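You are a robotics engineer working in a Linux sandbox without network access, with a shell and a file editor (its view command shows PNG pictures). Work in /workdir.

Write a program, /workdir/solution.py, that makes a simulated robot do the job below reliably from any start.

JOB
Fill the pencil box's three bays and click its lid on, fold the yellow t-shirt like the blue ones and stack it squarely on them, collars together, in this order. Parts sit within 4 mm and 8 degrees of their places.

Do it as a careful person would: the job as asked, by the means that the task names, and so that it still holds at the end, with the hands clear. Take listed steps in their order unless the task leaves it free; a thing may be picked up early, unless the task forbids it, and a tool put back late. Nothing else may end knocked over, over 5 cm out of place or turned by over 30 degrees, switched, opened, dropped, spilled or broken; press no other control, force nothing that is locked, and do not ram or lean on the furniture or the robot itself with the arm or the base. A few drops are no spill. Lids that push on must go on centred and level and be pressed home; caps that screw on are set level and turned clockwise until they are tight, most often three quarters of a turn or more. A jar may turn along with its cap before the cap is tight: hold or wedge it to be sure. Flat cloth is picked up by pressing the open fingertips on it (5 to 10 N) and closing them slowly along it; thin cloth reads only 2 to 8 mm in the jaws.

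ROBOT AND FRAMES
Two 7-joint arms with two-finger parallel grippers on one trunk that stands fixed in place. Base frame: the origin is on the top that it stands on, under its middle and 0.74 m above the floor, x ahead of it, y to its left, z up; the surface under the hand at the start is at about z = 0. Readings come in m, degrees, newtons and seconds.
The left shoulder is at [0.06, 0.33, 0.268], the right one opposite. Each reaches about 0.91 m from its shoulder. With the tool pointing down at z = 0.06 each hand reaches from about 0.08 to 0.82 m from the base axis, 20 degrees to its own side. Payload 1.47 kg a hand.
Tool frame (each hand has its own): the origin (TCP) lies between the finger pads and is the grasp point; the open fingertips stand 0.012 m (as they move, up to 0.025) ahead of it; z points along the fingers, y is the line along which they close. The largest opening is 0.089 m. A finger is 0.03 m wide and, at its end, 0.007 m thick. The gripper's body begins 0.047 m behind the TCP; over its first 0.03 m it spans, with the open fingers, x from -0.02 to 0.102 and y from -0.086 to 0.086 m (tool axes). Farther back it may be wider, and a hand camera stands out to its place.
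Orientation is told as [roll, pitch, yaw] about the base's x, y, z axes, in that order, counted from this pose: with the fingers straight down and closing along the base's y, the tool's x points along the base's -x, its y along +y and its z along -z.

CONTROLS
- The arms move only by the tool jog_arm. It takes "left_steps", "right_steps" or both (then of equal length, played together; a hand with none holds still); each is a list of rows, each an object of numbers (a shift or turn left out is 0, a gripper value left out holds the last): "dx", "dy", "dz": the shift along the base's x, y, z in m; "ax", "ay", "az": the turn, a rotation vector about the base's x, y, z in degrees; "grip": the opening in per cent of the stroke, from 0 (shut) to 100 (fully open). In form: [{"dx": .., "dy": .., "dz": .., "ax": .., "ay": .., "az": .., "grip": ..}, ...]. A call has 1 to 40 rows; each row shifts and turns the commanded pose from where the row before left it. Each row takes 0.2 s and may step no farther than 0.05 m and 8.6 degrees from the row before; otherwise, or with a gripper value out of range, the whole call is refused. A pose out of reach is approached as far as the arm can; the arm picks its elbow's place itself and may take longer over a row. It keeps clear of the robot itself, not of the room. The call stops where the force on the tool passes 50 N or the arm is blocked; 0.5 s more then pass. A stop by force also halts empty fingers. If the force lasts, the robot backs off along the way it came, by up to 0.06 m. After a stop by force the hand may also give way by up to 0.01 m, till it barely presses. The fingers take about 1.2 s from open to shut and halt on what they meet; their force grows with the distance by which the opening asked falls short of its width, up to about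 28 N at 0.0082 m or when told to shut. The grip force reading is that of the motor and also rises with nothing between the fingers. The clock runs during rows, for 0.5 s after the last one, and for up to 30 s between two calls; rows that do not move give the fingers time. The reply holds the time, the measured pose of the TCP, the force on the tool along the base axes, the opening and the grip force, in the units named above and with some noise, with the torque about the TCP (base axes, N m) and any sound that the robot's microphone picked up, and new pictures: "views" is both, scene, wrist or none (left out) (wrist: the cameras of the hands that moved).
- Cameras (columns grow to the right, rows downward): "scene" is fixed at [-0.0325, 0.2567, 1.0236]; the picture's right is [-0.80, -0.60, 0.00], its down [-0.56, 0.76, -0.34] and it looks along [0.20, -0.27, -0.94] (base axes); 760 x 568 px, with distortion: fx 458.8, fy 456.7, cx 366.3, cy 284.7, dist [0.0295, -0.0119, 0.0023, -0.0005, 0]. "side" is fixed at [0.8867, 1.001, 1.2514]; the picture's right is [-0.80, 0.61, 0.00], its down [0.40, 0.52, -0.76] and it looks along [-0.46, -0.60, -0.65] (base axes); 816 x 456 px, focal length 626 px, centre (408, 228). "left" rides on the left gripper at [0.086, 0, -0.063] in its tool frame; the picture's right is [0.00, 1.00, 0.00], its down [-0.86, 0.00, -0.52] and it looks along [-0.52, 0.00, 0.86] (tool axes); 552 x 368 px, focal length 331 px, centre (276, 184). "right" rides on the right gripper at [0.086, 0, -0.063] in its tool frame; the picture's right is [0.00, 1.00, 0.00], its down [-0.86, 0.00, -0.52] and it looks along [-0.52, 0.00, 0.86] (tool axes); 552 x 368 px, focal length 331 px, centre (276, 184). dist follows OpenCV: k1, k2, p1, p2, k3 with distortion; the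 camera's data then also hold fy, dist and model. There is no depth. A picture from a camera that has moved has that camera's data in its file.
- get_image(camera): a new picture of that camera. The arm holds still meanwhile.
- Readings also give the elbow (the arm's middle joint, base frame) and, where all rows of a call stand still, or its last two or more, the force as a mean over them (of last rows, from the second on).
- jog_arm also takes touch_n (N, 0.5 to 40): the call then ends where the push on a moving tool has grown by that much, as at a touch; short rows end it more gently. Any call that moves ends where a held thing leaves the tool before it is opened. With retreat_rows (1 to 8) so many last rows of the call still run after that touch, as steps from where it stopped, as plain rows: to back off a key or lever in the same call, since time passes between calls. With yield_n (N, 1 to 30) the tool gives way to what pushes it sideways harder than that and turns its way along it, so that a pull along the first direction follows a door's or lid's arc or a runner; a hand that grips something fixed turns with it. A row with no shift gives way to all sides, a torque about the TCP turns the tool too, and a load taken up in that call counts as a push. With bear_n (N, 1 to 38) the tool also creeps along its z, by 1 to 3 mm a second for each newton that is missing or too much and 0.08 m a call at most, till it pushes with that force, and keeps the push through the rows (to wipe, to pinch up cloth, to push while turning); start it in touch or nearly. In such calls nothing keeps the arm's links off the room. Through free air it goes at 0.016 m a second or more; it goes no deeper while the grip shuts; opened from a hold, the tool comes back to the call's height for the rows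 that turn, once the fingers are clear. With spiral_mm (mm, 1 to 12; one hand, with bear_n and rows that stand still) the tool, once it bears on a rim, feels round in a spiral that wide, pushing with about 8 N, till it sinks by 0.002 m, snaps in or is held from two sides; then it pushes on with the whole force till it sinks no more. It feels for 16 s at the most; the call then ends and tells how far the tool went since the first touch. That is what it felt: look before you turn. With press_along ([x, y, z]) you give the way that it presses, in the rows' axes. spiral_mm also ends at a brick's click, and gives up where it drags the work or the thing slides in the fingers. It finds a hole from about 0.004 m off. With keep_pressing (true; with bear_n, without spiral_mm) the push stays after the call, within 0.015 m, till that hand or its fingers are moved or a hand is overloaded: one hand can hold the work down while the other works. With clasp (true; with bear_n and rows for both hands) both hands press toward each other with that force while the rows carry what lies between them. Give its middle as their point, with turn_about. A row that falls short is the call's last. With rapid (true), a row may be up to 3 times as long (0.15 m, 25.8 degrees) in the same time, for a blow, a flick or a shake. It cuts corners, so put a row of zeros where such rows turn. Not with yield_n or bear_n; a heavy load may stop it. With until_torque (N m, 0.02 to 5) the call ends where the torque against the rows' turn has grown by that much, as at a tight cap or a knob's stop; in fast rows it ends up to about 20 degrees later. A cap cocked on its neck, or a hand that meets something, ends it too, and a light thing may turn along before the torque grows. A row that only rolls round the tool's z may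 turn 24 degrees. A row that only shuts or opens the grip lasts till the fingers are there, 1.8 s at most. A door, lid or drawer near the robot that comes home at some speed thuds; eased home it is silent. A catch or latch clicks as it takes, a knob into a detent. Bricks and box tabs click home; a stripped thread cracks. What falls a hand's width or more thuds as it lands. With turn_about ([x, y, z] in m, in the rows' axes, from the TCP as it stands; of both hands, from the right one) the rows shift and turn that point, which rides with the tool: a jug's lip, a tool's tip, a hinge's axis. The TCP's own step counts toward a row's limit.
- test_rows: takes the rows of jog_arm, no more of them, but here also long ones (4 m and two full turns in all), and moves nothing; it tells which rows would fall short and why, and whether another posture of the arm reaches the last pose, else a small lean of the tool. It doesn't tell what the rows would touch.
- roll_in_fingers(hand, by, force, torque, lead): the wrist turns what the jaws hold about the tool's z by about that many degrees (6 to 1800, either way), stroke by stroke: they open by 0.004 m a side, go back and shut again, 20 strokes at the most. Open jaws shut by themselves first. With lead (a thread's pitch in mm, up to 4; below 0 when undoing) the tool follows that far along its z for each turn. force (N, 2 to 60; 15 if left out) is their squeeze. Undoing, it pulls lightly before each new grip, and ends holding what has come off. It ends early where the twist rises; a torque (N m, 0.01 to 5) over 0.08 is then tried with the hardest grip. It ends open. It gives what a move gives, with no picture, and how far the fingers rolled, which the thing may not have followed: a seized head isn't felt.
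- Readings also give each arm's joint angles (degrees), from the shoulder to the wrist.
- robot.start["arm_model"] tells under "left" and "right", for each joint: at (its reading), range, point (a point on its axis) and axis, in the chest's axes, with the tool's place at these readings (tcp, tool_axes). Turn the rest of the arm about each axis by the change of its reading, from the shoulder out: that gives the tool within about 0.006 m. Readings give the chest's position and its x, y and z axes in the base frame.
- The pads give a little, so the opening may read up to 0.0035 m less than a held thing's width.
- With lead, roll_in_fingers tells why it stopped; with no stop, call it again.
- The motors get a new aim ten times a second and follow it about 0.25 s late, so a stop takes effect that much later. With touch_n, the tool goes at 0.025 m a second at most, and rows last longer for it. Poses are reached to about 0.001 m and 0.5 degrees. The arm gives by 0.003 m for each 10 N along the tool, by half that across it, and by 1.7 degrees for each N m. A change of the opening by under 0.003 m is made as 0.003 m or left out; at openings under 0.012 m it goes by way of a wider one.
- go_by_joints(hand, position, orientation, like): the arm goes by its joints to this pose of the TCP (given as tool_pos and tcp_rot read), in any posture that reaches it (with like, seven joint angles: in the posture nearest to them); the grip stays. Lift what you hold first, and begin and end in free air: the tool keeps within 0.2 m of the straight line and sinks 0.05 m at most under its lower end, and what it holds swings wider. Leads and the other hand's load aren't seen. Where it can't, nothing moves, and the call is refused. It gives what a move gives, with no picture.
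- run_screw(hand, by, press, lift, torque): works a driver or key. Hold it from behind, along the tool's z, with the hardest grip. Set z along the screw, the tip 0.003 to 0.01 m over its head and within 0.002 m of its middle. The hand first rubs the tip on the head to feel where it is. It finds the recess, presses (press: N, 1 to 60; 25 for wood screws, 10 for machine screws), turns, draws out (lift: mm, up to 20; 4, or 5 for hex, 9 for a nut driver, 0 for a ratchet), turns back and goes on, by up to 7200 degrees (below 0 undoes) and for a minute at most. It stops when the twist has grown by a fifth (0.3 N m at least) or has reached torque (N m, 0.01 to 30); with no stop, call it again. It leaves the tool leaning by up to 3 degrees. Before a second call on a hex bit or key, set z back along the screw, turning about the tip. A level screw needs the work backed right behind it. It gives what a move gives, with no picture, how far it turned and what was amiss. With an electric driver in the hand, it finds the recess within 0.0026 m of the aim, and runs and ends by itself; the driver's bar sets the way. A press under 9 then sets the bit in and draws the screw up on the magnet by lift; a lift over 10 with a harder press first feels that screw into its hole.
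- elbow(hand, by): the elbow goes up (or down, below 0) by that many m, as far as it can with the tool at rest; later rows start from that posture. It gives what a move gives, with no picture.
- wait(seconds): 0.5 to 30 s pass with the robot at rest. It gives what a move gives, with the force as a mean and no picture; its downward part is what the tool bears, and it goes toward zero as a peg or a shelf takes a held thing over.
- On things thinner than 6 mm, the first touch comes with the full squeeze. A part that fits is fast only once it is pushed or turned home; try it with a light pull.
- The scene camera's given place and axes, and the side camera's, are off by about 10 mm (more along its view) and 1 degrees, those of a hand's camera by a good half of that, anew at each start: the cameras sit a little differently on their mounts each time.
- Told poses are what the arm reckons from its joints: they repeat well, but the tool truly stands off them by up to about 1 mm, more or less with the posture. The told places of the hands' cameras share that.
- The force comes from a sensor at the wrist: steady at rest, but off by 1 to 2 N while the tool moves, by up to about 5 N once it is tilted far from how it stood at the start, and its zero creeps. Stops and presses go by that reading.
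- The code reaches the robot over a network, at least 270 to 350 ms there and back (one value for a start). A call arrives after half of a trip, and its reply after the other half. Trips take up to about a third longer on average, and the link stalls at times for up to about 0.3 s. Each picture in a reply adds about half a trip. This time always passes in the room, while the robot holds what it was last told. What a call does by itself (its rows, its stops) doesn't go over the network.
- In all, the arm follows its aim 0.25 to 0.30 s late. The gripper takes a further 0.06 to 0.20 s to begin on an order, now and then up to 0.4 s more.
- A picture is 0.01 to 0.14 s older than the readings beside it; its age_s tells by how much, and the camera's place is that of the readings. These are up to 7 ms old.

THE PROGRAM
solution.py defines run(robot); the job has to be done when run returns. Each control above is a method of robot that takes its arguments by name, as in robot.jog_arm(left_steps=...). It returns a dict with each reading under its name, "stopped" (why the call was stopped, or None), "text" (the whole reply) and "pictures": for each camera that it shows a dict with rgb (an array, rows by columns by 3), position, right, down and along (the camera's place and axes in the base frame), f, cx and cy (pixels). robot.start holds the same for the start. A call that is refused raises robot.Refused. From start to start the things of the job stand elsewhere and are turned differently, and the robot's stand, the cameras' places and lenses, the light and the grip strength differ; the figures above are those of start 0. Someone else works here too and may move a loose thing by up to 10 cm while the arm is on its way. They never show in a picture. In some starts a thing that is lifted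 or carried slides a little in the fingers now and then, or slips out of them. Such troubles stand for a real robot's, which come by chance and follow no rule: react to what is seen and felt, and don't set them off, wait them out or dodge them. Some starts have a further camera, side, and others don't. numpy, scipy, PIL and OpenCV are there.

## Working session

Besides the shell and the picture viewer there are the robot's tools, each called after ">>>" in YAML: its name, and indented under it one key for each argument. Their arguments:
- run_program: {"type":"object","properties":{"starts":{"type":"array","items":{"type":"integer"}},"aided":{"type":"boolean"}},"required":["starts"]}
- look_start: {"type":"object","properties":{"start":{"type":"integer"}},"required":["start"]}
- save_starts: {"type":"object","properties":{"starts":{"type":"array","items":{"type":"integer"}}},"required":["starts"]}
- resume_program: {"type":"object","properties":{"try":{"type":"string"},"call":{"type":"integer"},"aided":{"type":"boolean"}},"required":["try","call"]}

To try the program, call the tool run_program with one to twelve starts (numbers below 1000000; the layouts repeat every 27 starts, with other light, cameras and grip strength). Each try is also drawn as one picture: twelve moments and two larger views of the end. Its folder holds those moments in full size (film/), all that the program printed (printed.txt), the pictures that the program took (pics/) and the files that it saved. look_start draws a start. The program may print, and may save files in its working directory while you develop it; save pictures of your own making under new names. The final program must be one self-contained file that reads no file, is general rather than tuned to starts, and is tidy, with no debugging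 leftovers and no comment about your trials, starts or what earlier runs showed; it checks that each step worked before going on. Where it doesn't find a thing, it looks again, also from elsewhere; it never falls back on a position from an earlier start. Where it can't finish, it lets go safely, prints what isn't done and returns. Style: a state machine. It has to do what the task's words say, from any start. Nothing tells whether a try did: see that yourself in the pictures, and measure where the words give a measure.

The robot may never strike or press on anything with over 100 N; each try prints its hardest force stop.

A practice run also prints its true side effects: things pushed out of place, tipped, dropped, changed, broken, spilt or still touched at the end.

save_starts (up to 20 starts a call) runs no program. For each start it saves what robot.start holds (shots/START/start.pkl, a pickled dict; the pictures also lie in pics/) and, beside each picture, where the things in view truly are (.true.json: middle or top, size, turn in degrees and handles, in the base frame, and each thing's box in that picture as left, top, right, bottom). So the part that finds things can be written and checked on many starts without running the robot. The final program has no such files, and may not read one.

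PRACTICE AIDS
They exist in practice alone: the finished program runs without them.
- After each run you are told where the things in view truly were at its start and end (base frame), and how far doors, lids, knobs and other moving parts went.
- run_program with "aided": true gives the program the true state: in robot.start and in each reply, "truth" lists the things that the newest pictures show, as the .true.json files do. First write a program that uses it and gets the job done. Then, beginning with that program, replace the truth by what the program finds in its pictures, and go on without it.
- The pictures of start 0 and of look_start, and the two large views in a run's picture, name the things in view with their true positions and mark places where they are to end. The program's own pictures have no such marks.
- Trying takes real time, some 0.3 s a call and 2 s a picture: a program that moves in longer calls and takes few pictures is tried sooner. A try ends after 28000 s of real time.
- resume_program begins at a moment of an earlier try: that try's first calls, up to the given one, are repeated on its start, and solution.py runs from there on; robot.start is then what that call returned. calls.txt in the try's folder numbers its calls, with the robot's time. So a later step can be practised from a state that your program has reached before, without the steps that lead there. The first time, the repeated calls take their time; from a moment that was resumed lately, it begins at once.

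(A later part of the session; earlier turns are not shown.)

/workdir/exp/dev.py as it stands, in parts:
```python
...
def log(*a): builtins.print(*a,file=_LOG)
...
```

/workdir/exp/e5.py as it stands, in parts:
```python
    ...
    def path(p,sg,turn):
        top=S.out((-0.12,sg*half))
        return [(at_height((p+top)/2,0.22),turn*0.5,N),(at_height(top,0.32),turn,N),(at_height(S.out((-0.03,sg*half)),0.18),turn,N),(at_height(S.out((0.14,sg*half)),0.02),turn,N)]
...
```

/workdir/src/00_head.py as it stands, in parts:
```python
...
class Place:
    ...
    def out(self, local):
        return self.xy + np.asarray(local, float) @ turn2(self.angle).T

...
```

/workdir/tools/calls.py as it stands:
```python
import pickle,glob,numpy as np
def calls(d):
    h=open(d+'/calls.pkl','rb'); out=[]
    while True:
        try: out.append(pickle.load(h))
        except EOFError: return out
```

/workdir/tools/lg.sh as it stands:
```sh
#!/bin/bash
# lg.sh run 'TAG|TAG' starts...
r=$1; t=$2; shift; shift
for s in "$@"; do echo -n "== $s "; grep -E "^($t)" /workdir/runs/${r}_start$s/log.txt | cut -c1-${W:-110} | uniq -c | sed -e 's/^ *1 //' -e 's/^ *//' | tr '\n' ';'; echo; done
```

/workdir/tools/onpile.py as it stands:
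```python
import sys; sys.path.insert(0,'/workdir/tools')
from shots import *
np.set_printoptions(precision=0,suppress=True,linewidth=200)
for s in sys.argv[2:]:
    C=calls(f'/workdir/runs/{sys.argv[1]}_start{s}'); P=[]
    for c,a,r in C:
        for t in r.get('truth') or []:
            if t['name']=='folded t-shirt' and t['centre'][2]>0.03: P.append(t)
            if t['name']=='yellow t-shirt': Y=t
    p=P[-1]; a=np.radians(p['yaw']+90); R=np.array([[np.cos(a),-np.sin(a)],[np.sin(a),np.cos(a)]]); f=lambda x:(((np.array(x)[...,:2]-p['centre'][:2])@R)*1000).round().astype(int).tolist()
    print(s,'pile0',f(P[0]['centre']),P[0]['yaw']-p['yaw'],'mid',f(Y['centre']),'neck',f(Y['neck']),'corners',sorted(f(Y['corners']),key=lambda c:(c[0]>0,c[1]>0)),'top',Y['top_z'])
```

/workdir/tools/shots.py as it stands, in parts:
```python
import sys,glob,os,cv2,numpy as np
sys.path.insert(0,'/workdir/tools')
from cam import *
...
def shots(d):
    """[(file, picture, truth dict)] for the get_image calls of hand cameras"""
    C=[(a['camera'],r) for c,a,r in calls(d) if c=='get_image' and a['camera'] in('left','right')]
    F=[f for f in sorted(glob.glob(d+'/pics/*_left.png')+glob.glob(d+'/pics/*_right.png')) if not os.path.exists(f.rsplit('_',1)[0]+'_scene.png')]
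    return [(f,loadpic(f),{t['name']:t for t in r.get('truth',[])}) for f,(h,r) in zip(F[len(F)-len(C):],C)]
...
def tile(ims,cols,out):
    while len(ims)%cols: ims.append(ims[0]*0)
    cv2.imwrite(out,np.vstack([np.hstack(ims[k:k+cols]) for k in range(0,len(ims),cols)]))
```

>>> run_program:
  starts: [18,19,20,24,25,57,62,66,67,64,70,65]
  aided: true

```text
start 18: the program ran to its end; ended at 670 s after 353 calls; force stops 0; side effects: none; picture: runs/024_start18/film.png
truly, at the start (base frame, m): pencil box middle [0.348, 0.047, 0.007], turned 137.0 degrees; flat highlighter middle [0.167, 0.052, 0.008], turned -133.0 degrees; small glue stick middle [0.234, -0.085, 0.016], turned 135.0 degrees; school eraser middle [0.173, -0.022, 0.014], turned 135.0 degrees; pencil box lid middle [0.166, -0.102, 0.019], turned 135.0 degrees; yellow t-shirt middle [-0.067, 0.174, 0.032], its own corners (two of the hem, then the upper outer ends) [[-0.016, 0.235, 0.001], [-0.06, 0.176, 0.001], [-0.173, 0.205, 0.001], [0.026, 0.161, 0.001]], the middle of its top edge [-0.142, 0.128, 0.005], 20% lying open; school things board middle [0.202, -0.067, 0.006], turned 135.0 degrees
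truly, at the end (base frame, m): pencil box middle [0.354, 0.047, 0.007], turned 138.0 degrees; flat highlighter middle [0.346, 0.037, 0.012], turned 138.0 degrees; small glue stick middle [0.38, 0.039, 0.014], turned 137.0 degrees; school eraser middle [0.333, 0.083, 0.012], turned 137.0 degrees; pencil box lid middle [0.354, 0.047, 0.017], turned 138.0 degrees; yellow t-shirt middle [-0.258, 0.534, 0.061], its own corners (two of the hem, then the upper outer ends) [[-0.31, 0.456, 0.057], [-0.374, 0.553, 0.051], [-0.272, 0.554, 0.055], [-0.227, 0.497, 0.057]], the middle of its top edge [-0.336, 0.462, 0.052], 27% lying open; folded t-shirt middle [-0.263, 0.532, 0.037], turned 131.0 degrees; folded t-shirt middle [-0.271, 0.525, 0.016], turned 128.0 degrees; shirt board middle [-0.265, 0.524, 0.003], turned 130.0 degrees
Done.

start 19: the program ran to its end; ended at 653 s after 346 calls; force stops 0; side effects: none; picture: runs/024_start19/film.png
truly, at the start (base frame, m): pencil box middle [0.287, 0.082, 0.007], turned 135.0 degrees; flat highlighter middle [0.269, -0.031, 0.014], turned 108.0 degrees; small glue stick middle [0.234, -0.085, 0.016], turned 135.0 degrees; school eraser middle [0.147, 0.093, 0.008], turned -179.0 degrees; pencil box lid middle [0.166, -0.103, 0.019], turned 135.0 degrees; yellow t-shirt middle [-0.091, 0.132, 0.032], its own corners (two of the hem, then the upper outer ends) [[-0.02, 0.166, 0.001], [-0.083, 0.131, 0.001], [-0.174, 0.204, 0.001], [-0.011, 0.081, 0.001]], the middle of its top edge [-0.177, 0.121, 0.005], 21% lying open; school things board middle [0.202, -0.067, 0.006], turned 135.0 degrees
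truly, at the end (base frame, m): pencil box middle [0.288, 0.081, 0.007], turned 136.0 degrees; flat highlighter middle [0.279, 0.072, 0.012], turned 136.0 degrees; small glue stick middle [0.314, 0.072, 0.014], turned 136.0 degrees; school eraser middle [0.267, 0.116, 0.012], turned 136.0 degrees; pencil box lid middle [0.288, 0.081, 0.017], turned 136.0 degrees; yellow t-shirt middle [-0.277, 0.522, 0.062], its own corners (two of the hem, then the upper outer ends) [[-0.323, 0.453, 0.06], [-0.375, 0.532, 0.065], [-0.277, 0.475, 0.079], [-0.25, 0.474, 0.057]], the middle of its top edge [-0.33, 0.431, 0.052], 26% lying open; folded t-shirt middle [-0.282, 0.526, 0.037], turned 140.0 degrees; folded t-shirt middle [-0.286, 0.511, 0.016], turned 137.0 degrees; shirt board middle [-0.283, 0.518, 0.003], turned 138.0 degrees
Done.

start 20: the program ran to its end; ended at 628 s after 412 calls; force stops 0; side effects: none; picture: runs/024_start20/film.png
truly, at the start (base frame, m): pencil box middle [0.303, 0.034, 0.007], turned 129.0 degrees; flat highlighter middle [0.234, -0.021, 0.014], turned 138.0 degrees; small glue stick middle [0.227, -0.081, 0.016], turned 138.0 degrees; school eraser middle [0.434, -0.005, 0.008], turned 97.0 degrees; pencil box lid middle [0.16, -0.102, 0.019], turned 138.0 degrees; yellow t-shirt middle [-0.082, 0.144, 0.032], its own corners (two of the hem, then the upper outer ends) [[-0.016, 0.187, 0.001], [-0.074, 0.144, 0.001], [-0.174, 0.205, 0.001], [0.004, 0.105, 0.001]], the middle of its top edge [-0.166, 0.122, 0.005], 21% lying open; school things board middle [0.194, -0.065, 0.006], turned 138.0 degrees
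truly, at the end (base frame, m): pencil box middle [0.321, 0.058, 0.007], turned 131.0 degrees; flat highlighter middle [0.215, 0.075, 0.014], turned 139.0 degrees; small glue stick middle [0.214, 0.021, 0.016], turned 138.0 degrees; school eraser middle [0.211, 0.104, 0.016], turned 139.0 degrees; pencil box lid middle [0.144, -0.002, 0.019], turned 138.0 degrees; yellow t-shirt middle [-0.082, 0.144, 0.032], its own corners (two of the hem, then the upper outer ends) [[-0.016, 0.187, 0.001], [-0.074, 0.144, 0.001], [-0.174, 0.205, 0.001], [0.004, 0.105, 0.001]], the middle of its top edge [-0.166, 0.122, 0.005], 21% lying open; school things board middle [0.177, 0.035, 0.006], turned 138.0 degrees
truly, parts that move: pedal bin lid turns from 0 (shut) to 94 (open) degrees: -0 at the start, -0 to -0 on the way, -0 at the end
Not done: fill the pencil box; click its lid on; fold the yellow t-shirt; stack it squarely on the blue ones (fill: the eraser is no longer where it was).

start 24: the program ran to its end; ended at 706 s after 375 calls; force stops 0; side effects: none; picture: runs/024_start24/film.png
truly, at the start (base frame, m): pencil box middle [0.301, 0.1, 0.007], turned 129.0 degrees; flat highlighter middle [0.274, -0.034, 0.014], turned -75.0 degrees; small glue stick middle [0.23, -0.083, 0.016], turned 134.0 degrees; school eraser middle [0.171, -0.019, 0.014], turned 134.0 degrees; pencil box lid middle [0.163, -0.099, 0.019], turned 134.0 degrees; yellow t-shirt middle [-0.056, 0.145, 0.032], its own corners (two of the hem, then the upper outer ends) [[0.012, 0.187, 0.001], [-0.048, 0.145, 0.001], [-0.146, 0.208, 0.001], [0.03, 0.104, 0.001]], the middle of its top edge [-0.14, 0.125, 0.005], 21% lying open; school things board middle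 [0.199, -0.065, 0.006], turned 134.0 degrees
truly, at the end (base frame, m): pencil box middle [0.302, 0.101, 0.007], turned 129.0 degrees; flat highlighter middle [0.292, 0.093, 0.012], turned -51.0 degrees; small glue stick middle [0.328, 0.09, 0.014], turned 129.0 degrees; school eraser middle [0.287, 0.139, 0.012], turned 129.0 degrees; pencil box lid middle [0.302, 0.101, 0.017], turned 129.0 degrees; yellow t-shirt middle [-0.273, 0.493, 0.061], its own corners (two of the hem, then the upper outer ends) [[-0.325, 0.459, 0.057], [-0.336, 0.514, 0.059], [-0.33, 0.467, 0.065], [-0.254, 0.41, 0.054]], the middle of its top edge [-0.382, 0.464, 0.048], 27% lying open; folded t-shirt middle [-0.275, 0.498, 0.037], turned 108.0 degrees; folded t-shirt middle [-0.28, 0.488, 0.016], turned 105.0 degrees; shirt board middle [-0.28, 0.491, 0.003], turned 106.0 degrees
Done.

start 25: the program ran to its end; ended at 656 s after 339 calls; force stops 0; side effects: none; picture: runs/024_start25/film.png
truly, at the start (base frame, m): pencil box middle [0.284, 0.067, 0.007], turned 144.0 degrees; flat highlighter middle [0.246, -0.023, 0.014], turned 136.0 degrees; small glue stick middle [0.237, -0.083, 0.016], turned 136.0 degrees; school eraser middle [0.183, 0.143, 0.008], turned -16.0 degrees; pencil box lid middle [0.17, -0.102, 0.019], turned 136.0 degrees; yellow t-shirt middle [-0.087, 0.151, 0.032], its own corners (two of the hem, then the upper outer ends) [[-0.026, 0.202, 0.001], [-0.079, 0.152, 0.001], [-0.185, 0.201, 0.001], [0.003, 0.122, 0.001]], the middle of its top edge [-0.168, 0.119, 0.005], 21% lying open; school things board middle [0.204, -0.066, 0.006], turned 136.0 degrees
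truly, at the end (base frame, m): pencil box middle [0.288, 0.069, 0.007], turned 144.0 degrees; flat highlighter middle [0.28, 0.058, 0.012], turned 144.0 degrees; small glue stick middle [0.315, 0.065, 0.014], turned 144.0 degrees; school eraser middle [0.262, 0.103, 0.012], turned -35.0 degrees; pencil box lid middle [0.288, 0.069, 0.017], turned 144.0 degrees; yellow t-shirt middle [-0.279, 0.52, 0.061], its own corners (two of the hem, then the upper outer ends) [[-0.316, 0.452, 0.057], [-0.336, 0.506, 0.053], [-0.323, 0.485, 0.061], [-0.235, 0.438, 0.049]], the middle of its top edge [-0.356, 0.444, 0.049], 28% lying open; folded t-shirt middle [-0.289, 0.518, 0.037], turned 128.0 degrees; folded t-shirt middle [-0.298, 0.513, 0.016], turned 126.0 degrees; shirt board middle [-0.29, 0.511, 0.003], turned 127.0 degrees
Done.

start 57: the program ran to its end; ended at 659 s after 342 calls; force stops 0; side effects: none; picture: runs/024_start57/film.png
truly, at the start (base frame, m): pencil box middle [0.405, 0.004, 0.007], turned 144.0 degrees; flat highlighter middle [0.315, -0.085, 0.014], turned 138.0 degrees; small glue stick middle [0.307, -0.146, 0.016], turned 138.0 degrees; school eraser middle [0.216, -0.301, 0.008], turned -61.0 degrees; pencil box lid middle [0.241, -0.167, 0.019], turned 138.0 degrees; yellow t-shirt middle [0.05, 0.131, 0.032], its own corners (two of the hem, then the upper outer ends) [[0.11, 0.182, 0.001], [0.057, 0.132, 0.001], [-0.049, 0.18, 0.001], [0.14, 0.102, 0.001]], the middle of its top edge [-0.031, 0.099, 0.005], 21% lying open; school things board middle [0.274, -0.13, 0.006], turned 138.0 degrees
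truly, at the end (base frame, m): pencil box middle [0.411, 0.008, 0.007], turned 145.0 degrees; flat highlighter middle [0.403, -0.002, 0.012], turned 145.0 degrees; small glue stick middle [0.438, 0.005, 0.014], turned 145.0 degrees; school eraser middle [0.384, 0.041, 0.012], turned -35.0 degrees; pencil box lid middle [0.411, 0.008, 0.017], turned 145.0 degrees; yellow t-shirt middle [-0.192, 0.454, 0.062], its own corners (two of the hem, then the upper outer ends) [[-0.266, 0.409, 0.061], [-0.258, 0.455, 0.064], [-0.212, 0.406, 0.066], [-0.171, 0.388, 0.058]], the middle of its top edge [-0.285, 0.403, 0.049], 25% lying open; folded t-shirt middle [-0.199, 0.457, 0.037], turned 117.0 degrees; folded t-shirt middle [-0.204, 0.449, 0.016], turned 114.0 degrees; shirt board middle [-0.202, 0.451, 0.003], turned 116.0 degrees
Done.

start 62: the program ran to its end; ended at 657 s after 330 calls; force stops 0; side effects: none; picture: runs/024_start62/film.png
truly, at the start (base frame, m): pencil box middle [0.372, -0.002, 0.007], turned 123.0 degrees; flat highlighter middle [0.31, -0.092, 0.014], turned 132.0 degrees; small glue stick middle [0.296, -0.151, 0.016], turned 132.0 degrees; school eraser middle [0.453, -0.139, 0.008], turned -69.0 degrees; pencil box lid middle [0.228, -0.165, 0.019], turned 132.0 degrees; yellow t-shirt middle [0.049, 0.165, 0.032], its own corners (two of the hem, then the upper outer ends) [[0.108, 0.219, 0.001], [0.057, 0.167, 0.001], [-0.051, 0.211, 0.001], [0.14, 0.14, 0.001]], the middle of its top edge [-0.03, 0.13, 0.005], 20% lying open; school things board middle [0.265, -0.132, 0.006], turned 132.0 degrees
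truly, at the end (base frame, m): pencil box middle [0.379, -0.004, 0.007], turned 124.0 degrees; flat highlighter middle [0.369, -0.01, 0.012], turned 124.0 degrees; small glue stick middle [0.404, -0.017, 0.014], turned 124.0 degrees; school eraser middle [0.367, 0.037, 0.012], turned -56.0 degrees; pencil box lid middle [0.379, -0.004, 0.017], turned 124.0 degrees; yellow t-shirt middle [-0.203, 0.466, 0.061], its own corners (two of the hem, then the upper outer ends) [[-0.192, 0.389, 0.055], [-0.266, 0.438, 0.063], [-0.21, 0.422, 0.068], [-0.136, 0.397, 0.054]], the middle of its top edge [-0.256, 0.37, 0.049], 26% lying open; folded t-shirt middle [-0.211, 0.47, 0.037], turned 150.0 degrees; folded t-shirt middle [-0.212, 0.449, 0.016], turned 147.0 degrees; shirt board middle [-0.213, 0.458, 0.003], turned 149.0 degrees
truly, parts that move: pedal bin lid turns from 0 (shut) to 94 (open) degrees: -0 at the start, -0 to -0 on the way, -0 at the end
Done.

start 66: the program ran to its end; ended at 273 s after 94 calls; force stops 0; side effects: none; picture: runs/024_start66/film.png
truly, at the start (base frame, m): pencil box middle [0.257, 0.474, 0.007], turned -124.0 degrees; flat highlighter middle [0.314, 0.384, 0.014], turned -140.0 degrees; small glue stick middle [0.373, 0.369, 0.016], turned -140.0 degrees; school eraser middle [0.117, 0.459, 0.008], turned -4.0 degrees; pencil box lid middle [0.385, 0.3, 0.019], turned -140.0 degrees; yellow t-shirt middle [0.143, 0.033, 0.032], its own corners (two of the hem, then the upper outer ends) [[0.103, 0.102, 0.001], [0.143, 0.041, 0.001], [0.079, -0.056, 0.001], [0.186, 0.118, 0.001]], the middle of its top edge [0.162, -0.052, 0.005], 20% lying open; school things board middle [0.353, 0.338, 0.006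], turned -140.0 degrees
truly, at the end (base frame, m): pencil box middle [0.257, 0.474, 0.007], turned -124.0 degrees; flat highlighter middle [0.314, 0.384, 0.014], turned -140.0 degrees; small glue stick middle [0.373, 0.369, 0.016], turned -140.0 degrees; school eraser middle [0.079, 0.406, 0.008], turned -3.0 degrees; pencil box lid middle [0.385, 0.3, 0.019], turned -140.0 degrees; yellow t-shirt middle [0.143, 0.033, 0.032], its own corners (two of the hem, then the upper outer ends) [[0.103, 0.102, 0.001], [0.143, 0.041, 0.001], [0.079, -0.056, 0.001], [0.186, 0.118, 0.001]], the middle of its top edge [0.162, -0.052, 0.005], 20% lying open; school things board middle [0.353, 0.338, 0.006], turned -140.0 degrees
Not done: fill the pencil box; click its lid on; fold the yellow t-shirt; stack it squarely on the blue ones (fill: the hands cannot reach the shirt as it lies).

start 67: the program ran to its end; ended at 698 s after 368 calls; force stops 0; side effects: none; picture: runs/024_start67/film.png
truly, at the start (base frame, m): pencil box middle [0.199, 0.456, 0.007], turned -115.0 degrees; flat highlighter middle [0.308, 0.385, 0.014], turned -135.0 degrees; small glue stick middle [0.368, 0.375, 0.016], turned -135.0 degrees; school eraser middle [0.346, 0.17, 0.008], turned -163.0 degrees; pencil box lid middle [0.385, 0.308, 0.019], turned -135.0 degrees; yellow t-shirt middle [0.135, 0.065, 0.032], its own corners (two of the hem, then the upper outer ends) [[0.088, 0.13, 0.001], [0.134, 0.073, 0.001], [0.078, -0.029, 0.001], [0.17, 0.153, 0.001]], the middle of its top edge [0.161, -0.018, 0.005], 21% lying open; school things board middle [0.35, 0.343, 0.006], turned -135.0 degrees
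truly, at the end (base frame, m): pencil box middle [0.2, 0.457, 0.007], turned -115.0 degrees; flat highlighter middle [0.211, 0.453, 0.012], turned -115.0 degrees; small glue stick middle [0.199, 0.486, 0.014], turned -115.0 degrees; school eraser middle [0.172, 0.425, 0.012], turned 65.0 degrees; pencil box lid middle [0.2, 0.457, 0.017], turned -115.0 degrees; yellow t-shirt middle [-0.262, -0.143, 0.062], its own corners (two of the hem, then the upper outer ends) [[-0.18, -0.184, 0.055], [-0.298, -0.237, 0.048], [-0.23, -0.19, 0.052], [-0.19, -0.086, 0.052]], the middle of its top edge [-0.203, -0.229, 0.054], 26% lying open; folded t-shirt middle [-0.262, -0.139, 0.037], turned -139.0 degrees; folded t-shirt middle [-0.255, -0.147, 0.016], turned -142.0 degrees; shirt board middle [-0.255, -0.14, 0.003], turned -140.0 degrees
Done.

start 64: the program ran to its end; ended at 631 s after 331 calls; force stops 0; side effects: none; picture: runs/024_start64/film.png
truly, at the start (base frame, m): pencil box middle [0.294, 0.061, 0.007], turned 135.0 degrees; flat highlighter middle [0.245, -0.019, 0.014], turned 105.0 degrees; small glue stick middle [0.218, -0.083, 0.016], turned 132.0 degrees; school eraser middle [0.378, 0.072, 0.008], turned -14.0 degrees; pencil box lid middle [0.149, -0.097, 0.019], turned 132.0 degrees; yellow t-shirt middle [-0.104, 0.186, 0.032], its own corners (two of the hem, then the upper outer ends) [[-0.035, 0.225, 0.001], [-0.096, 0.186, 0.001], [-0.192, 0.253, 0.001], [-0.021, 0.141, 0.001]], the middle of its top edge [-0.19, 0.17, 0.005], 21% lying open; school things board middle [0.187, -0.064, 0.006], turned 132.0 degrees
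truly, at the end (base frame, m): pencil box middle [0.3, 0.059, 0.007], turned 135.0 degrees; flat highlighter middle [0.292, 0.05, 0.012], turned 135.0 degrees; small glue stick middle [0.326, 0.05, 0.014], turned 135.0 degrees; school eraser middle [0.281, 0.097, 0.012], turned -45.0 degrees; pencil box lid middle [0.3, 0.059, 0.017], turned 135.0 degrees; yellow t-shirt middle [-0.269, 0.55, 0.061], its own corners (two of the hem, then the upper outer ends) [[-0.295, 0.458, 0.057], [-0.341, 0.521, 0.056], [-0.289, 0.564, 0.063], [-0.226, 0.499, 0.056]], the middle of its top edge [-0.354, 0.476, 0.049], 28% lying open; folded t-shirt middle [-0.27, 0.547, 0.037], turned 138.0 degrees; folded t-shirt middle [-0.274, 0.535, 0.016], turned 136.0 degrees; shirt board middle [-0.27, 0.541, 0.003], turned 137.0 degrees; school things board middle [0.187, -0.064, 0.006], turned 132.0 degrees
Done.

start 70: the program ran to its end; ended at 724 s after 375 calls; force stops 0; side effects: none; picture: runs/024_start70/film.png
truly, at the start (base frame, m): pencil box middle [0.386, -0.06, 0.007], turned 135.0 degrees; flat highlighter middle [0.315, -0.095, 0.014], turned 135.0 degrees; small glue stick middle [0.304, -0.155, 0.016], turned 135.0 degrees; school eraser middle [0.207, -0.001, 0.008], turned 76.0 degrees; pencil box lid middle [0.237, -0.173, 0.019], turned 135.0 degrees; yellow t-shirt middle [0.042, 0.162, 0.032], its own corners (two of the hem, then the upper outer ends) [[0.096, 0.221, 0.001], [0.05, 0.165, 0.001], [-0.062, 0.198, 0.001], [0.135, 0.146, 0.001]], the middle of its top edge [-0.034, 0.12, 0.005], 21% lying open; school things board middle [0.272, -0.138, 0.006], turned 135.0 degrees
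truly, at the end (base frame, m): pencil box middle [0.39, -0.061, 0.007], turned 134.0 degrees; flat highlighter middle [0.38, -0.069, 0.012], turned 134.0 degrees; small glue stick middle [0.416, -0.07, 0.014], turned 134.0 degrees; school eraser middle [0.37, -0.024, 0.012], turned 135.0 degrees; pencil box lid middle [0.39, -0.061, 0.017], turned 134.0 degrees; yellow t-shirt middle [-0.207, 0.456, 0.061], its own corners (two of the hem, then the upper outer ends) [[-0.227, 0.38, 0.057], [-0.28, 0.45, 0.063], [-0.22, 0.422, 0.065], [-0.138, 0.404, 0.058]], the middle of its top edge [-0.275, 0.365, 0.049], 27% lying open; folded t-shirt middle [-0.215, 0.452, 0.037], turned 145.0 degrees; folded t-shirt middle [-0.215, 0.434, 0.016], turned 143.0 degrees; shirt board middle [-0.215, 0.443, 0.003], turned 144.0 degrees
Done.

start 65: the program ran to its end; ended at 657 s after 343 calls; force stops 0; side effects: none; picture: runs/024_start65/film.png
truly, at the start (base frame, m): pencil box middle [0.406, -0.031, 0.007], turned 135.0 degrees; flat highlighter middle [0.445, 0.031, 0.008], turned -38.0 degrees; small glue stick middle [0.304, -0.155, 0.016], turned 135.0 degrees; school eraser middle [0.227, 0.051, 0.008], turned -73.0 degrees; pencil box lid middle [0.237, -0.173, 0.019], turned 135.0 degrees; yellow t-shirt middle [0.04, 0.119, 0.032], its own corners (two of the hem, then the upper outer ends) [[0.096, 0.175, 0.001], [0.047, 0.121, 0.001], [-0.062, 0.16, 0.001], [0.132, 0.098, 0.001]], the middle of its top edge [-0.038, 0.08, 0.005], 21% lying open; school things board middle [0.272, -0.138, 0.006], turned 135.0 degrees
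truly, at the end (base frame, m): pencil box middle [0.409, -0.033, 0.007], turned 135.0 degrees; flat highlighter middle [0.4, -0.042, 0.012], turned -45.0 degrees; small glue stick middle [0.434, -0.043, 0.014], turned 135.0 degrees; school eraser middle [0.388, 0.004, 0.012], turned -45.0 degrees; pencil box lid middle [0.409, -0.033, 0.017], turned 135.0 degrees; yellow t-shirt middle [-0.202, 0.475, 0.062], its own corners (two of the hem, then the upper outer ends) [[-0.231, 0.402, 0.061], [-0.244, 0.431, 0.056], [-0.228, 0.441, 0.053], [-0.162, 0.449, 0.056]], the middle of its top edge [-0.275, 0.388, 0.049], 26% lying open; folded t-shirt middle [-0.204, 0.475, 0.037], turned 145.0 degrees; folded t-shirt middle [-0.206, 0.456, 0.016], turned 142.0 degrees; shirt board middle [-0.205, 0.465, 0.003], turned 143.0 degrees
Done.
```

```bash
cd /workdir; S="18 19 20 24 25 57 62 66 67 64 70 65"; W=70 tools/lg.sh 024 'SETBACK|ERROR|PULL|ONPILE|TUG' $S | cut -c1-900; S="18 19 24 25 57 62 67 64 70 65"; python3 tools/onpile.py 024 $S; rm -f view/a.png; python3 tools/stage.py view/a.png 250 6 024 HALF:0:0.24:0.008,PACKET:0:0.16:0.012,ONPILE:-1:0.16:0.055 $S; python3 - <<'E'
import sys; sys.path.insert(0,'tools')
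from shots import *
ims=[]
for s in "18 19 24 25 57 62 67 64 70 65".split():
    for f,p,_ in shots('runs/024_start'+s)[-2:]:
        im=p['rgb'][50:290,106:446,::-1].copy(); cv2.putText(im,s,(2,12),0,.45,(0,0,255),1); ims.append(im)
tile(ims,4,'view/b.png')
E
```

```text
== 18 ONPILE 0.001 (-0.000, 0.001, 0.3) [0.215 0.192];
== 19 ONPILE 0.011 (0.002, 0.006, 2.8) [0.219 0.184];
== 20 SETBACK fill the eraser is not properly in the fingers;SETBACK fill the eraser is no longer where it was;SETBACK fill stopped in row 5 (right hand): the held thing left the to;SETBACK fill the eraser is no longer where it was;SETBACK fill something is in the way of the fingers at the eraser;PULL eraser;SETBACK fill the eraser is no longer where it was;SETBACK fill something is in the way of the fingers at the eraser;PULL eraser;SETBACK fill something is in the way of the fingers at the eraser;PULL eraser;SETBACK fill something is in the way of the fingers at the eraser;PULL eraser;15 SETBACK fill the eraser is no longer where it was;
== 24 SETBACK cover the lid did not go into its place;ONPILE 0.003 (0.002, 0.002, -0.3) [0.221 0.188];
== 25 ONPILE 0.002 (-0.001, 0.001, 0.7) [0.222 0.201];
== 57 ONPILE 0.003 (-0.000, 0.003, -0.3) [0.218 0.184];
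== 62 ONPILE 0.008 (-0.000, 0.004, 1.8) [0.214 0.19 ];
== 66 SETBACK fill the eraser is not properly in the fingers;SETBACK fill the eraser is no longer where it was;SETBACK fill no hand can take the eraser;SETBACK fill the hands cannot reach the shirt as it lies;SETBACK fill no hand can take the eraser;SETBACK fill the hands cannot reach the shirt as it lies;SETBACK fill no hand can take the eraser;SETBACK fill the hands cannot reach the shirt as it lies;SETBACK fill no hand can take the eraser;SETBACK fill the hands cannot reach the shirt as it lies;SETBACK fill no hand can take the eraser;SETBACK fill the hands cannot reach the shirt as it lies;SETBACK fill no hand can take the eraser;SETBACK fill the hands cannot reach the shirt as it lies;SETBACK fill no hand can take the eraser;SETBACK fill the hands cannot reach the shirt as it lies;SETBACK fill no hand can take the eraser;SETBACK fill the hands cannot reach the shirt as it lies;SETBA
== 67 ONPILE 0.016 (0.009, -0.006, -3.9) [0.21  0.194];
== 64 ONPILE 0.014 (0.005, -0.005, -4.7) [0.221 0.189];
== 70 SETBACK cover stopped in row 5 (left hand): the held thing left the to;ONPILE 0.003 (0.000, -0.001, -0.8) [0.223 0.186];
== 65 ONPILE 0.007 (0.004, -0.003, -1.6) [0.225 0.182];
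18 pile0 [1, 0] 0.0 mid [-5, 2] neck [101, 5] corners [[-105, -84], [-100, 80], [100, -86], [91, 102]] top 0.083
19 pile0 [1, 0] 0.0 mid [0, 6] neck [104, 24] corners [[-92, -82], [-100, 79], [100, -70], [92, 113]] top 0.088
24 pile0 [-5, -8] -2.0 mid [0, 5] neck [112, -1] corners [[-103, -67], [-100, 87], [102, -98], [107, 93]] top 0.088
25 pile0 [-5, -6] -1.0 mid [-9, 5] neck [98, 17] corners [[-113, -83], [-99, 86], [93, -102], [86, 112]] top 0.084
57 pile0 [0, 0] 0.0 mid [-5, 6] neck [101, 9] corners [[-103, -73], [-101, 79], [101, -88], [96, 94]] top 0.084
62 pile0 [7, 0] 0.0 mid [-1, 9] neck [109, 11] corners [[-96, -80], [-98, 86], [104, -84], [99, 97]] top 0.088
67 pile0 [1, 1] 0.0 mid [3, -3] neck [107, -15] corners [[-95, -87], [-85, 85], [92, -113], [96, 85]] top 0.089
64 pile0 [0, 0] 0.0 mid [-3, -1] neck [109, -15] corners [[-111, -80], [-95, 83], [98, -104], [99, 85]] top 0.092
70 pile0 [-1, -1] 0.0 mid [-8, 4] neck [106, 1] corners [[-109, -79], [-102, 84], [106, -96], [97, 96]] top 0.085
65 pile0 [4, 0] -1.0 mid [-1, 2] neck [112, -8] corners [[-104, -74], [-89, 89], [109, -105], [105, 81]] top 0.084
```

View /workdir/view/a.png

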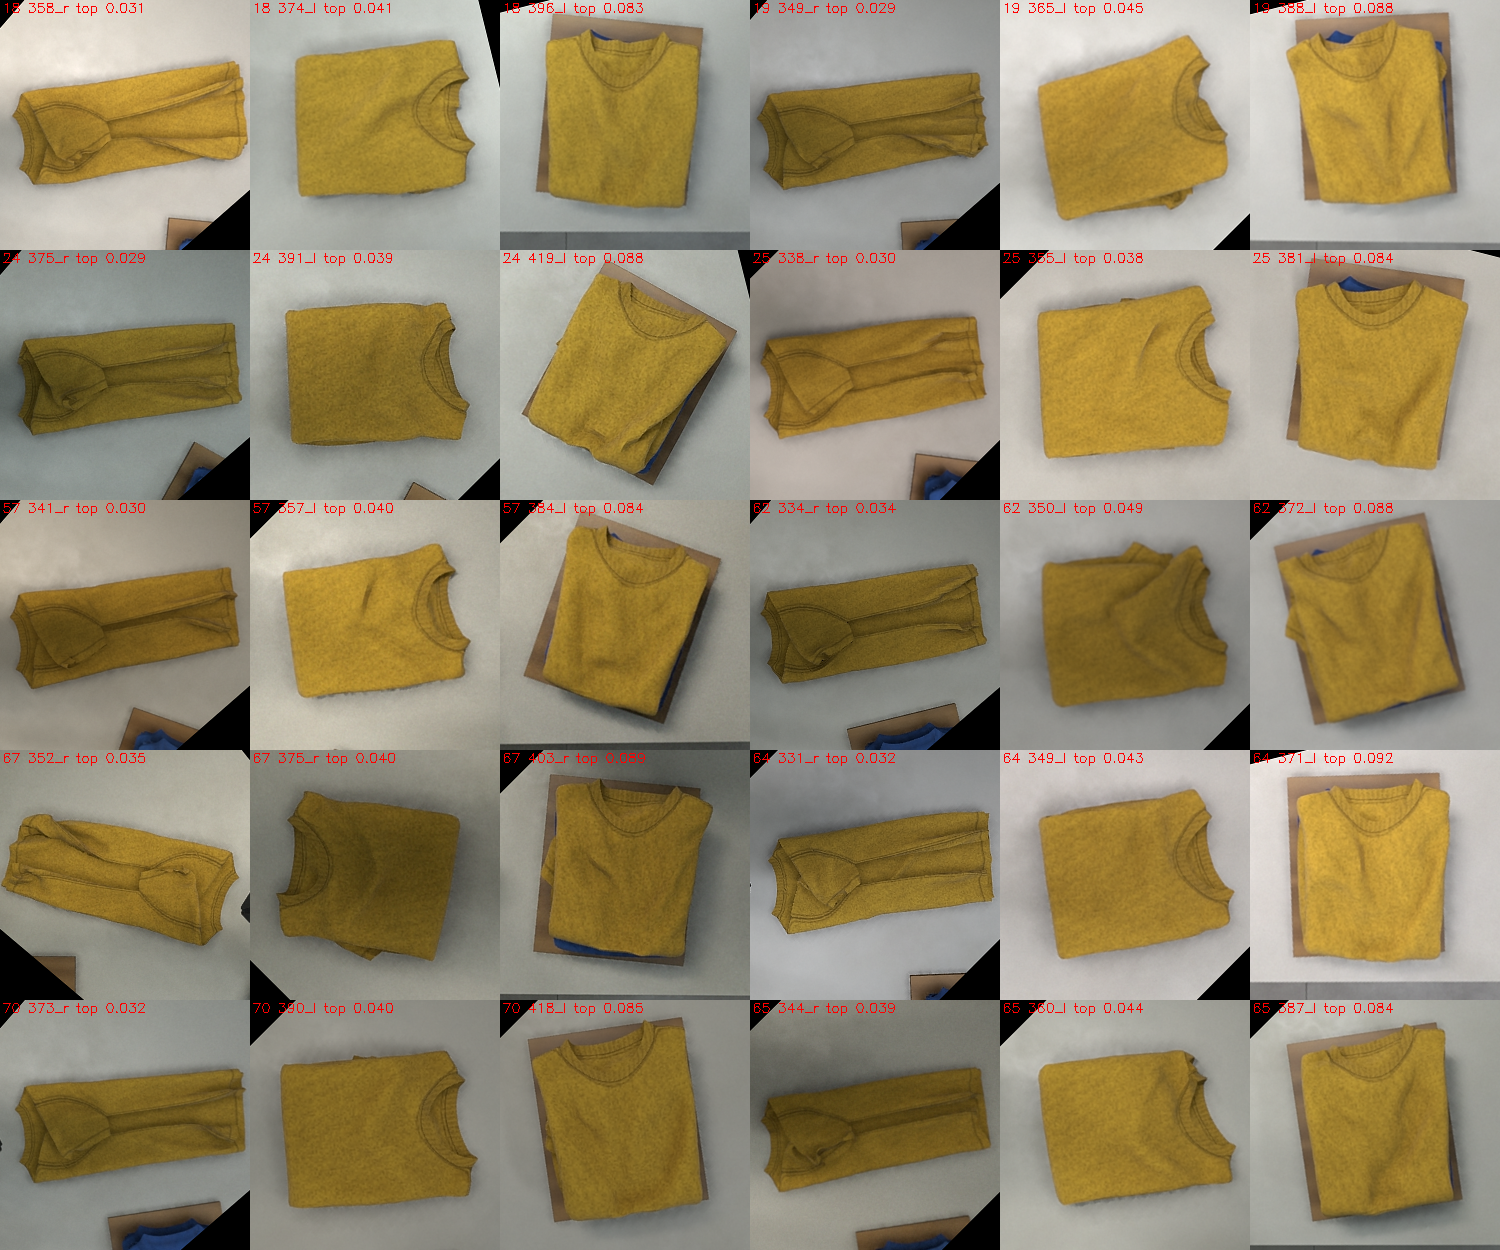

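View /workdir/view/b.png

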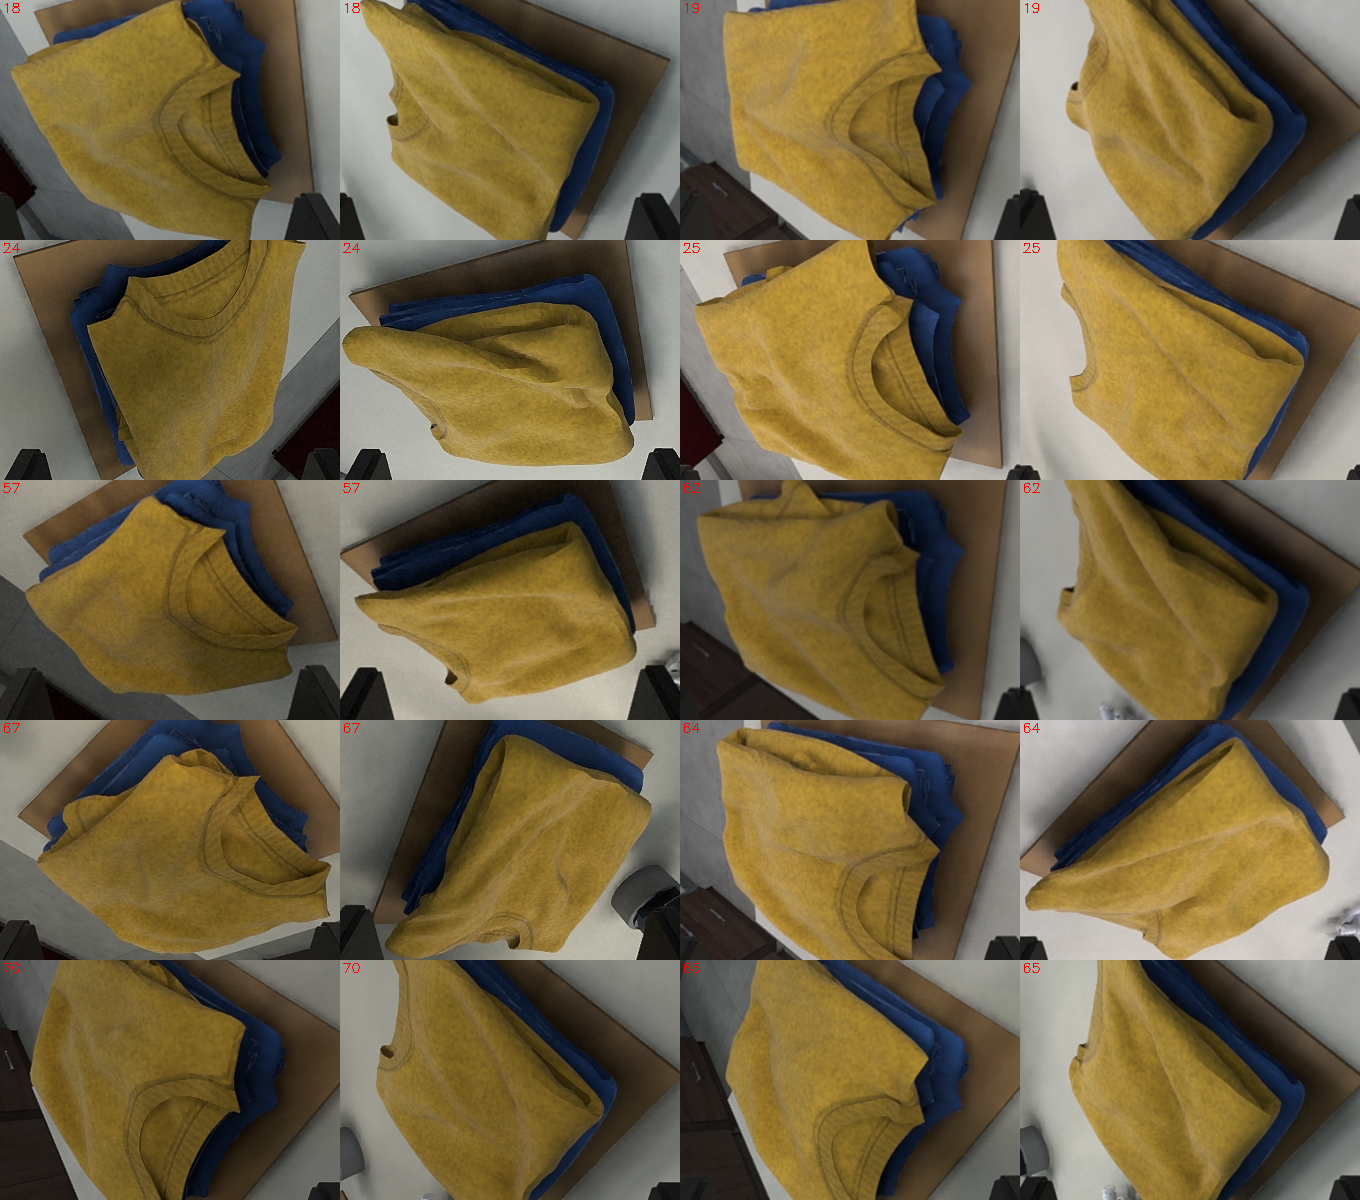

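```bash
cd /workdir && cat > tools/trace.py <<'E'
"""trace.py run start first last : calls at which things moved"""
import sys,re; sys.path.insert(0,'/workdir/tools')
from shots import *
d='/workdir/runs/%s_start%s'%tuple(sys.argv[1:3]); C=calls(d); last={}; a0,a1=map(int,sys.argv[3:5]); n=0
for l in open(d+'/log.txt'):
    m=re.match(r'  #(\d+) \w+ real',l)
    if not m:
        if a0<=n<=a1 and not l.startswith('STATE'): print(l.strip()[:100])
        continue
    n+=1; c,a,r=C[n-1]; out=[]
    for t in r.get('truth',[]):
        if 'shirt' in t['name']: continue
        p=np.array(t['centre'])
        if t['name'] in last and np.linalg.norm(p-last[t['name']])>0.0025: out.append('%s %s %d'%(t['name'].split()[-1],(p*1000).round().astype(int).tolist(),t['yaw']))
        if t['name'] not in last or np.linalg.norm(p-last[t['name']])>0.0025: last[t['name']]=p
    if a0<=n<=a1 and (out or len(sys.argv)>5): print(re.sub(r'real \S+ \S+ ','',l.strip())[:120],'|',*out)
E
python3 tools/trace.py 024 20 30 250; echo; python3 tools/trace.py 024 66 36 60 all; python3 - <<'E'
import sys; sys.path.insert(0,'tools')
from shots import *
ims=[]
for s,a,b in (('20',12,36),('66',12,20)):
    for f,p,_ in shots('runs/024_start'+s)[a:b]:
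        im=cv2.resize(p['rgb'][...,::-1],None,fx=.5,fy=.5); cv2.putText(im,s+' '+os.path.basename(f)[:5],(2,12),0,.45,(0,0,255),1); ims.append(im)
tile(ims,6,'view/b.png')
E
```

```text
BOARD (0.195, -0.062, 137.5)
BENCH [0.391 0.362] 135.5
#53 jog_arm t=92.3  ('l', [0.4338, -0.0072, 0.0535], [0.8, -0.4, -0.2], 0.0272) | eraser [390, 22, 8] 98
SETBACK fill the eraser is not properly in the fingers
SETBACK fill the eraser is no longer where it was
#83 jog_arm t=138.9  ('r', [0.3891, 0.0219, 0.109], [0.4, 0.5, -0.2], 0.018) | eraser [389, 22, 83] 98
#84 jog_arm t=140.8 stopped in row 5 (right hand): the held thing left the tool; the commanded pose is now the ('r', [0. | highlighter [231, -25, 14] 138 eraser [228, 3, 16] 139
SETBACK fill stopped in row 5 (right hand): the held thing left the tool; the commanded pose is now 
SETBACK fill the eraser is no longer where it was
BOARD (0.195, -0.064, 138.0)
SETBACK fill something is in the way of the fingers at the eraser
BOARD (0.196, -0.064, 138.0)
PLANS [('r', 0.0, 0, [0, 0])]
#124 jog_arm t=203.1  ('r', [0.2332, 0.0365, 0.0479], [0.4, 0.3, -0.4], 0.0) | highlighter [231, -21, 14] 138 stick [227, -77, 16] 138 eraser [228, 8, 16] 138 lid [160, -99, 19] 138 board [194, -61, 6] 138
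PULL eraser
SETBACK fill the eraser is no longer where it was
SETBACK fill something is in the way of the fingers at the eraser
BOARD (0.194, -0.063, 138.0)
PLANS [('r', 0.1, 0, [0, 0])]
#157 jog_arm t=257.1  ('r', [0.2151, 0.0394, 0.0495], [0.9, -1.0, 3.4], 0.0) | highlighter [220, 7, 14] 139 stick [219, -47, 16] 138 eraser [216, 37, 15] 139 lid [150, -70, 19] 138 board [183, -32, 6] 138
PULL eraser
TOP 0.0249
SETBACK fill something is in the way of the fingers at the eraser
BOARD (0.183, -0.033, 138.0)
PLANS [('r', 0.1, 0, [0, 0])]
#190 jog_arm t=317.5  ('r', [0.2052, 0.0709, 0.0494], [0.9, -1.4, 3.7], 0.0) | box [307, 37, 7] 131 highlighter [211, 40, 14] 139 stick [210, -13, 16] 139 eraser [207, 70, 15] 139 lid [141, -37, 19] 139 board [174, 1, 6] 139
PULL eraser
TOP 0.0248
SETBACK fill something is in the way of the fingers at the eraser
BOARD (0.174, -0.000, 138.5)
PLANS [('r', 0.0, 0, [0, 0])]
#223 jog_arm t=375.6  ('r', [0.2105, 0.1057, 0.0495], [-0.1, -1.3, 3.4], 0.0) | box [321, 58, 7] 131 highlighter [215, 75, 14] 139 stick [214, 21, 16] 138 eraser [211, 104, 15] 139 lid [144, -2, 19] 138 board [177, 35, 6] 138
PULL eraser
SETBACK fill the eraser is no longer where it was
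SETBACK fill the eraser is no longer where it was

#36 get_image t=None |
#37 go_by_joints t=60.4  ('r', [0.2848, 0.0594, 0.1997], [0.2, -0.1, -0.7], 0.0888) |
#38 go_by_joints t=62.7  ('l', [0.3226, 0.4263, 0.4086], [-0.3, -0.1, 0.0], 0.0888) |
#39 jog_arm t=63.8  ('l', [0.3225, 0.4263, 0.4086], [0.1, 0.2, -0.1], 0.0888) |
#40 get_image t=None |
BOARD (0.355, 0.340, -139.8)
BENCH [0.694 0.265] -135.0
#41 go_by_joints t=71.5  ('l', [0.0912, 0.5027, 0.1022], [-0.1, 0.0, 0.6], 0.0888) |
#42 jog_arm t=72.6  ('l', [0.0914, 0.5027, 0.1026], [0.1, 0.0, 0.2], 0.0888) |
#43 get_image t=None |
#44 go_by_joints t=77.7  ('l', [0.1802, 0.4554, 0.1061], [0.1, 0.1, 0.1], 0.0888) |
#45 jog_arm t=78.8  ('l', [0.1795, 0.454, 0.1062], [0.0, 0.1, 0.1], 0.0888) |
#46 jog_arm t=79.9  ('l', [0.18, 0.4551, 0.1061], [-0.1, 0.0, 0.2], 0.0888) |
#47 jog_arm t=81.0  ('l', [0.1799, 0.4551, 0.1061], [0.0, 0.1, 0.1], 0.0888) |
#48 get_image t=None |
#49 jog_arm t=83.8  ('l', [0.1799, 0.4546, 0.1059], [0.4, 0.0, 0.1], 0.0268) |
#50 jog_arm t=85.1  ('l', [0.1202, 0.4588, 0.0564], [0.0, 0.0, 0.5], 0.0268) | eraser [83, 412, 8] -2
#51 jog_arm t=86.2  ('l', [0.1208, 0.4602, 0.0564], [0.1, -0.1, 0.3], 0.0268) | eraser [79, 406, 8] -3
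#52 jog_arm t=87.4  ('l', [0.1198, 0.4589, 0.0562], [-0.4, 0.3, 0.0], 0.0268) |
#53 jog_arm t=90.0  ('l', [0.1202, 0.4593, 0.031], [0.0, -0.1, 0.4], 0.0268) |
#54 jog_arm t=92.2  ('l', [0.1201, 0.4592, 0.0309], [0.0, 0.0, 0.4], 0.0) |
SETBACK fill the eraser is not properly in the fingers
#55 jog_arm t=93.7  ('l', [0.1201, 0.4592, 0.0309], [0.2, -0.1, 0.5], 0.0248) |
#56 jog_arm t=95.6  ('l', [0.1204, 0.4587, 0.114], [0.0, 0.1, 0.0], 0.0248) |
#57 go_by_joints t=97.7  ('l', [0.1606, 0.5007, 0.2514], [-0.3, 0.1, 0.2], 0.0248) |
#58 go_by_joints t=101.1  ('l', [0.0934, 0.5013, 0.1027], [-0.1, -0.1, 0.4], 0.0248) |
#59 jog_arm t=103.0  ('l', [0.0936, 0.5012, 0.1027], [0.1, 0.3, 0.3], 0.0888) |
#60 get_image t=None |
SETBACK fill the eraser is no longer where it was
```

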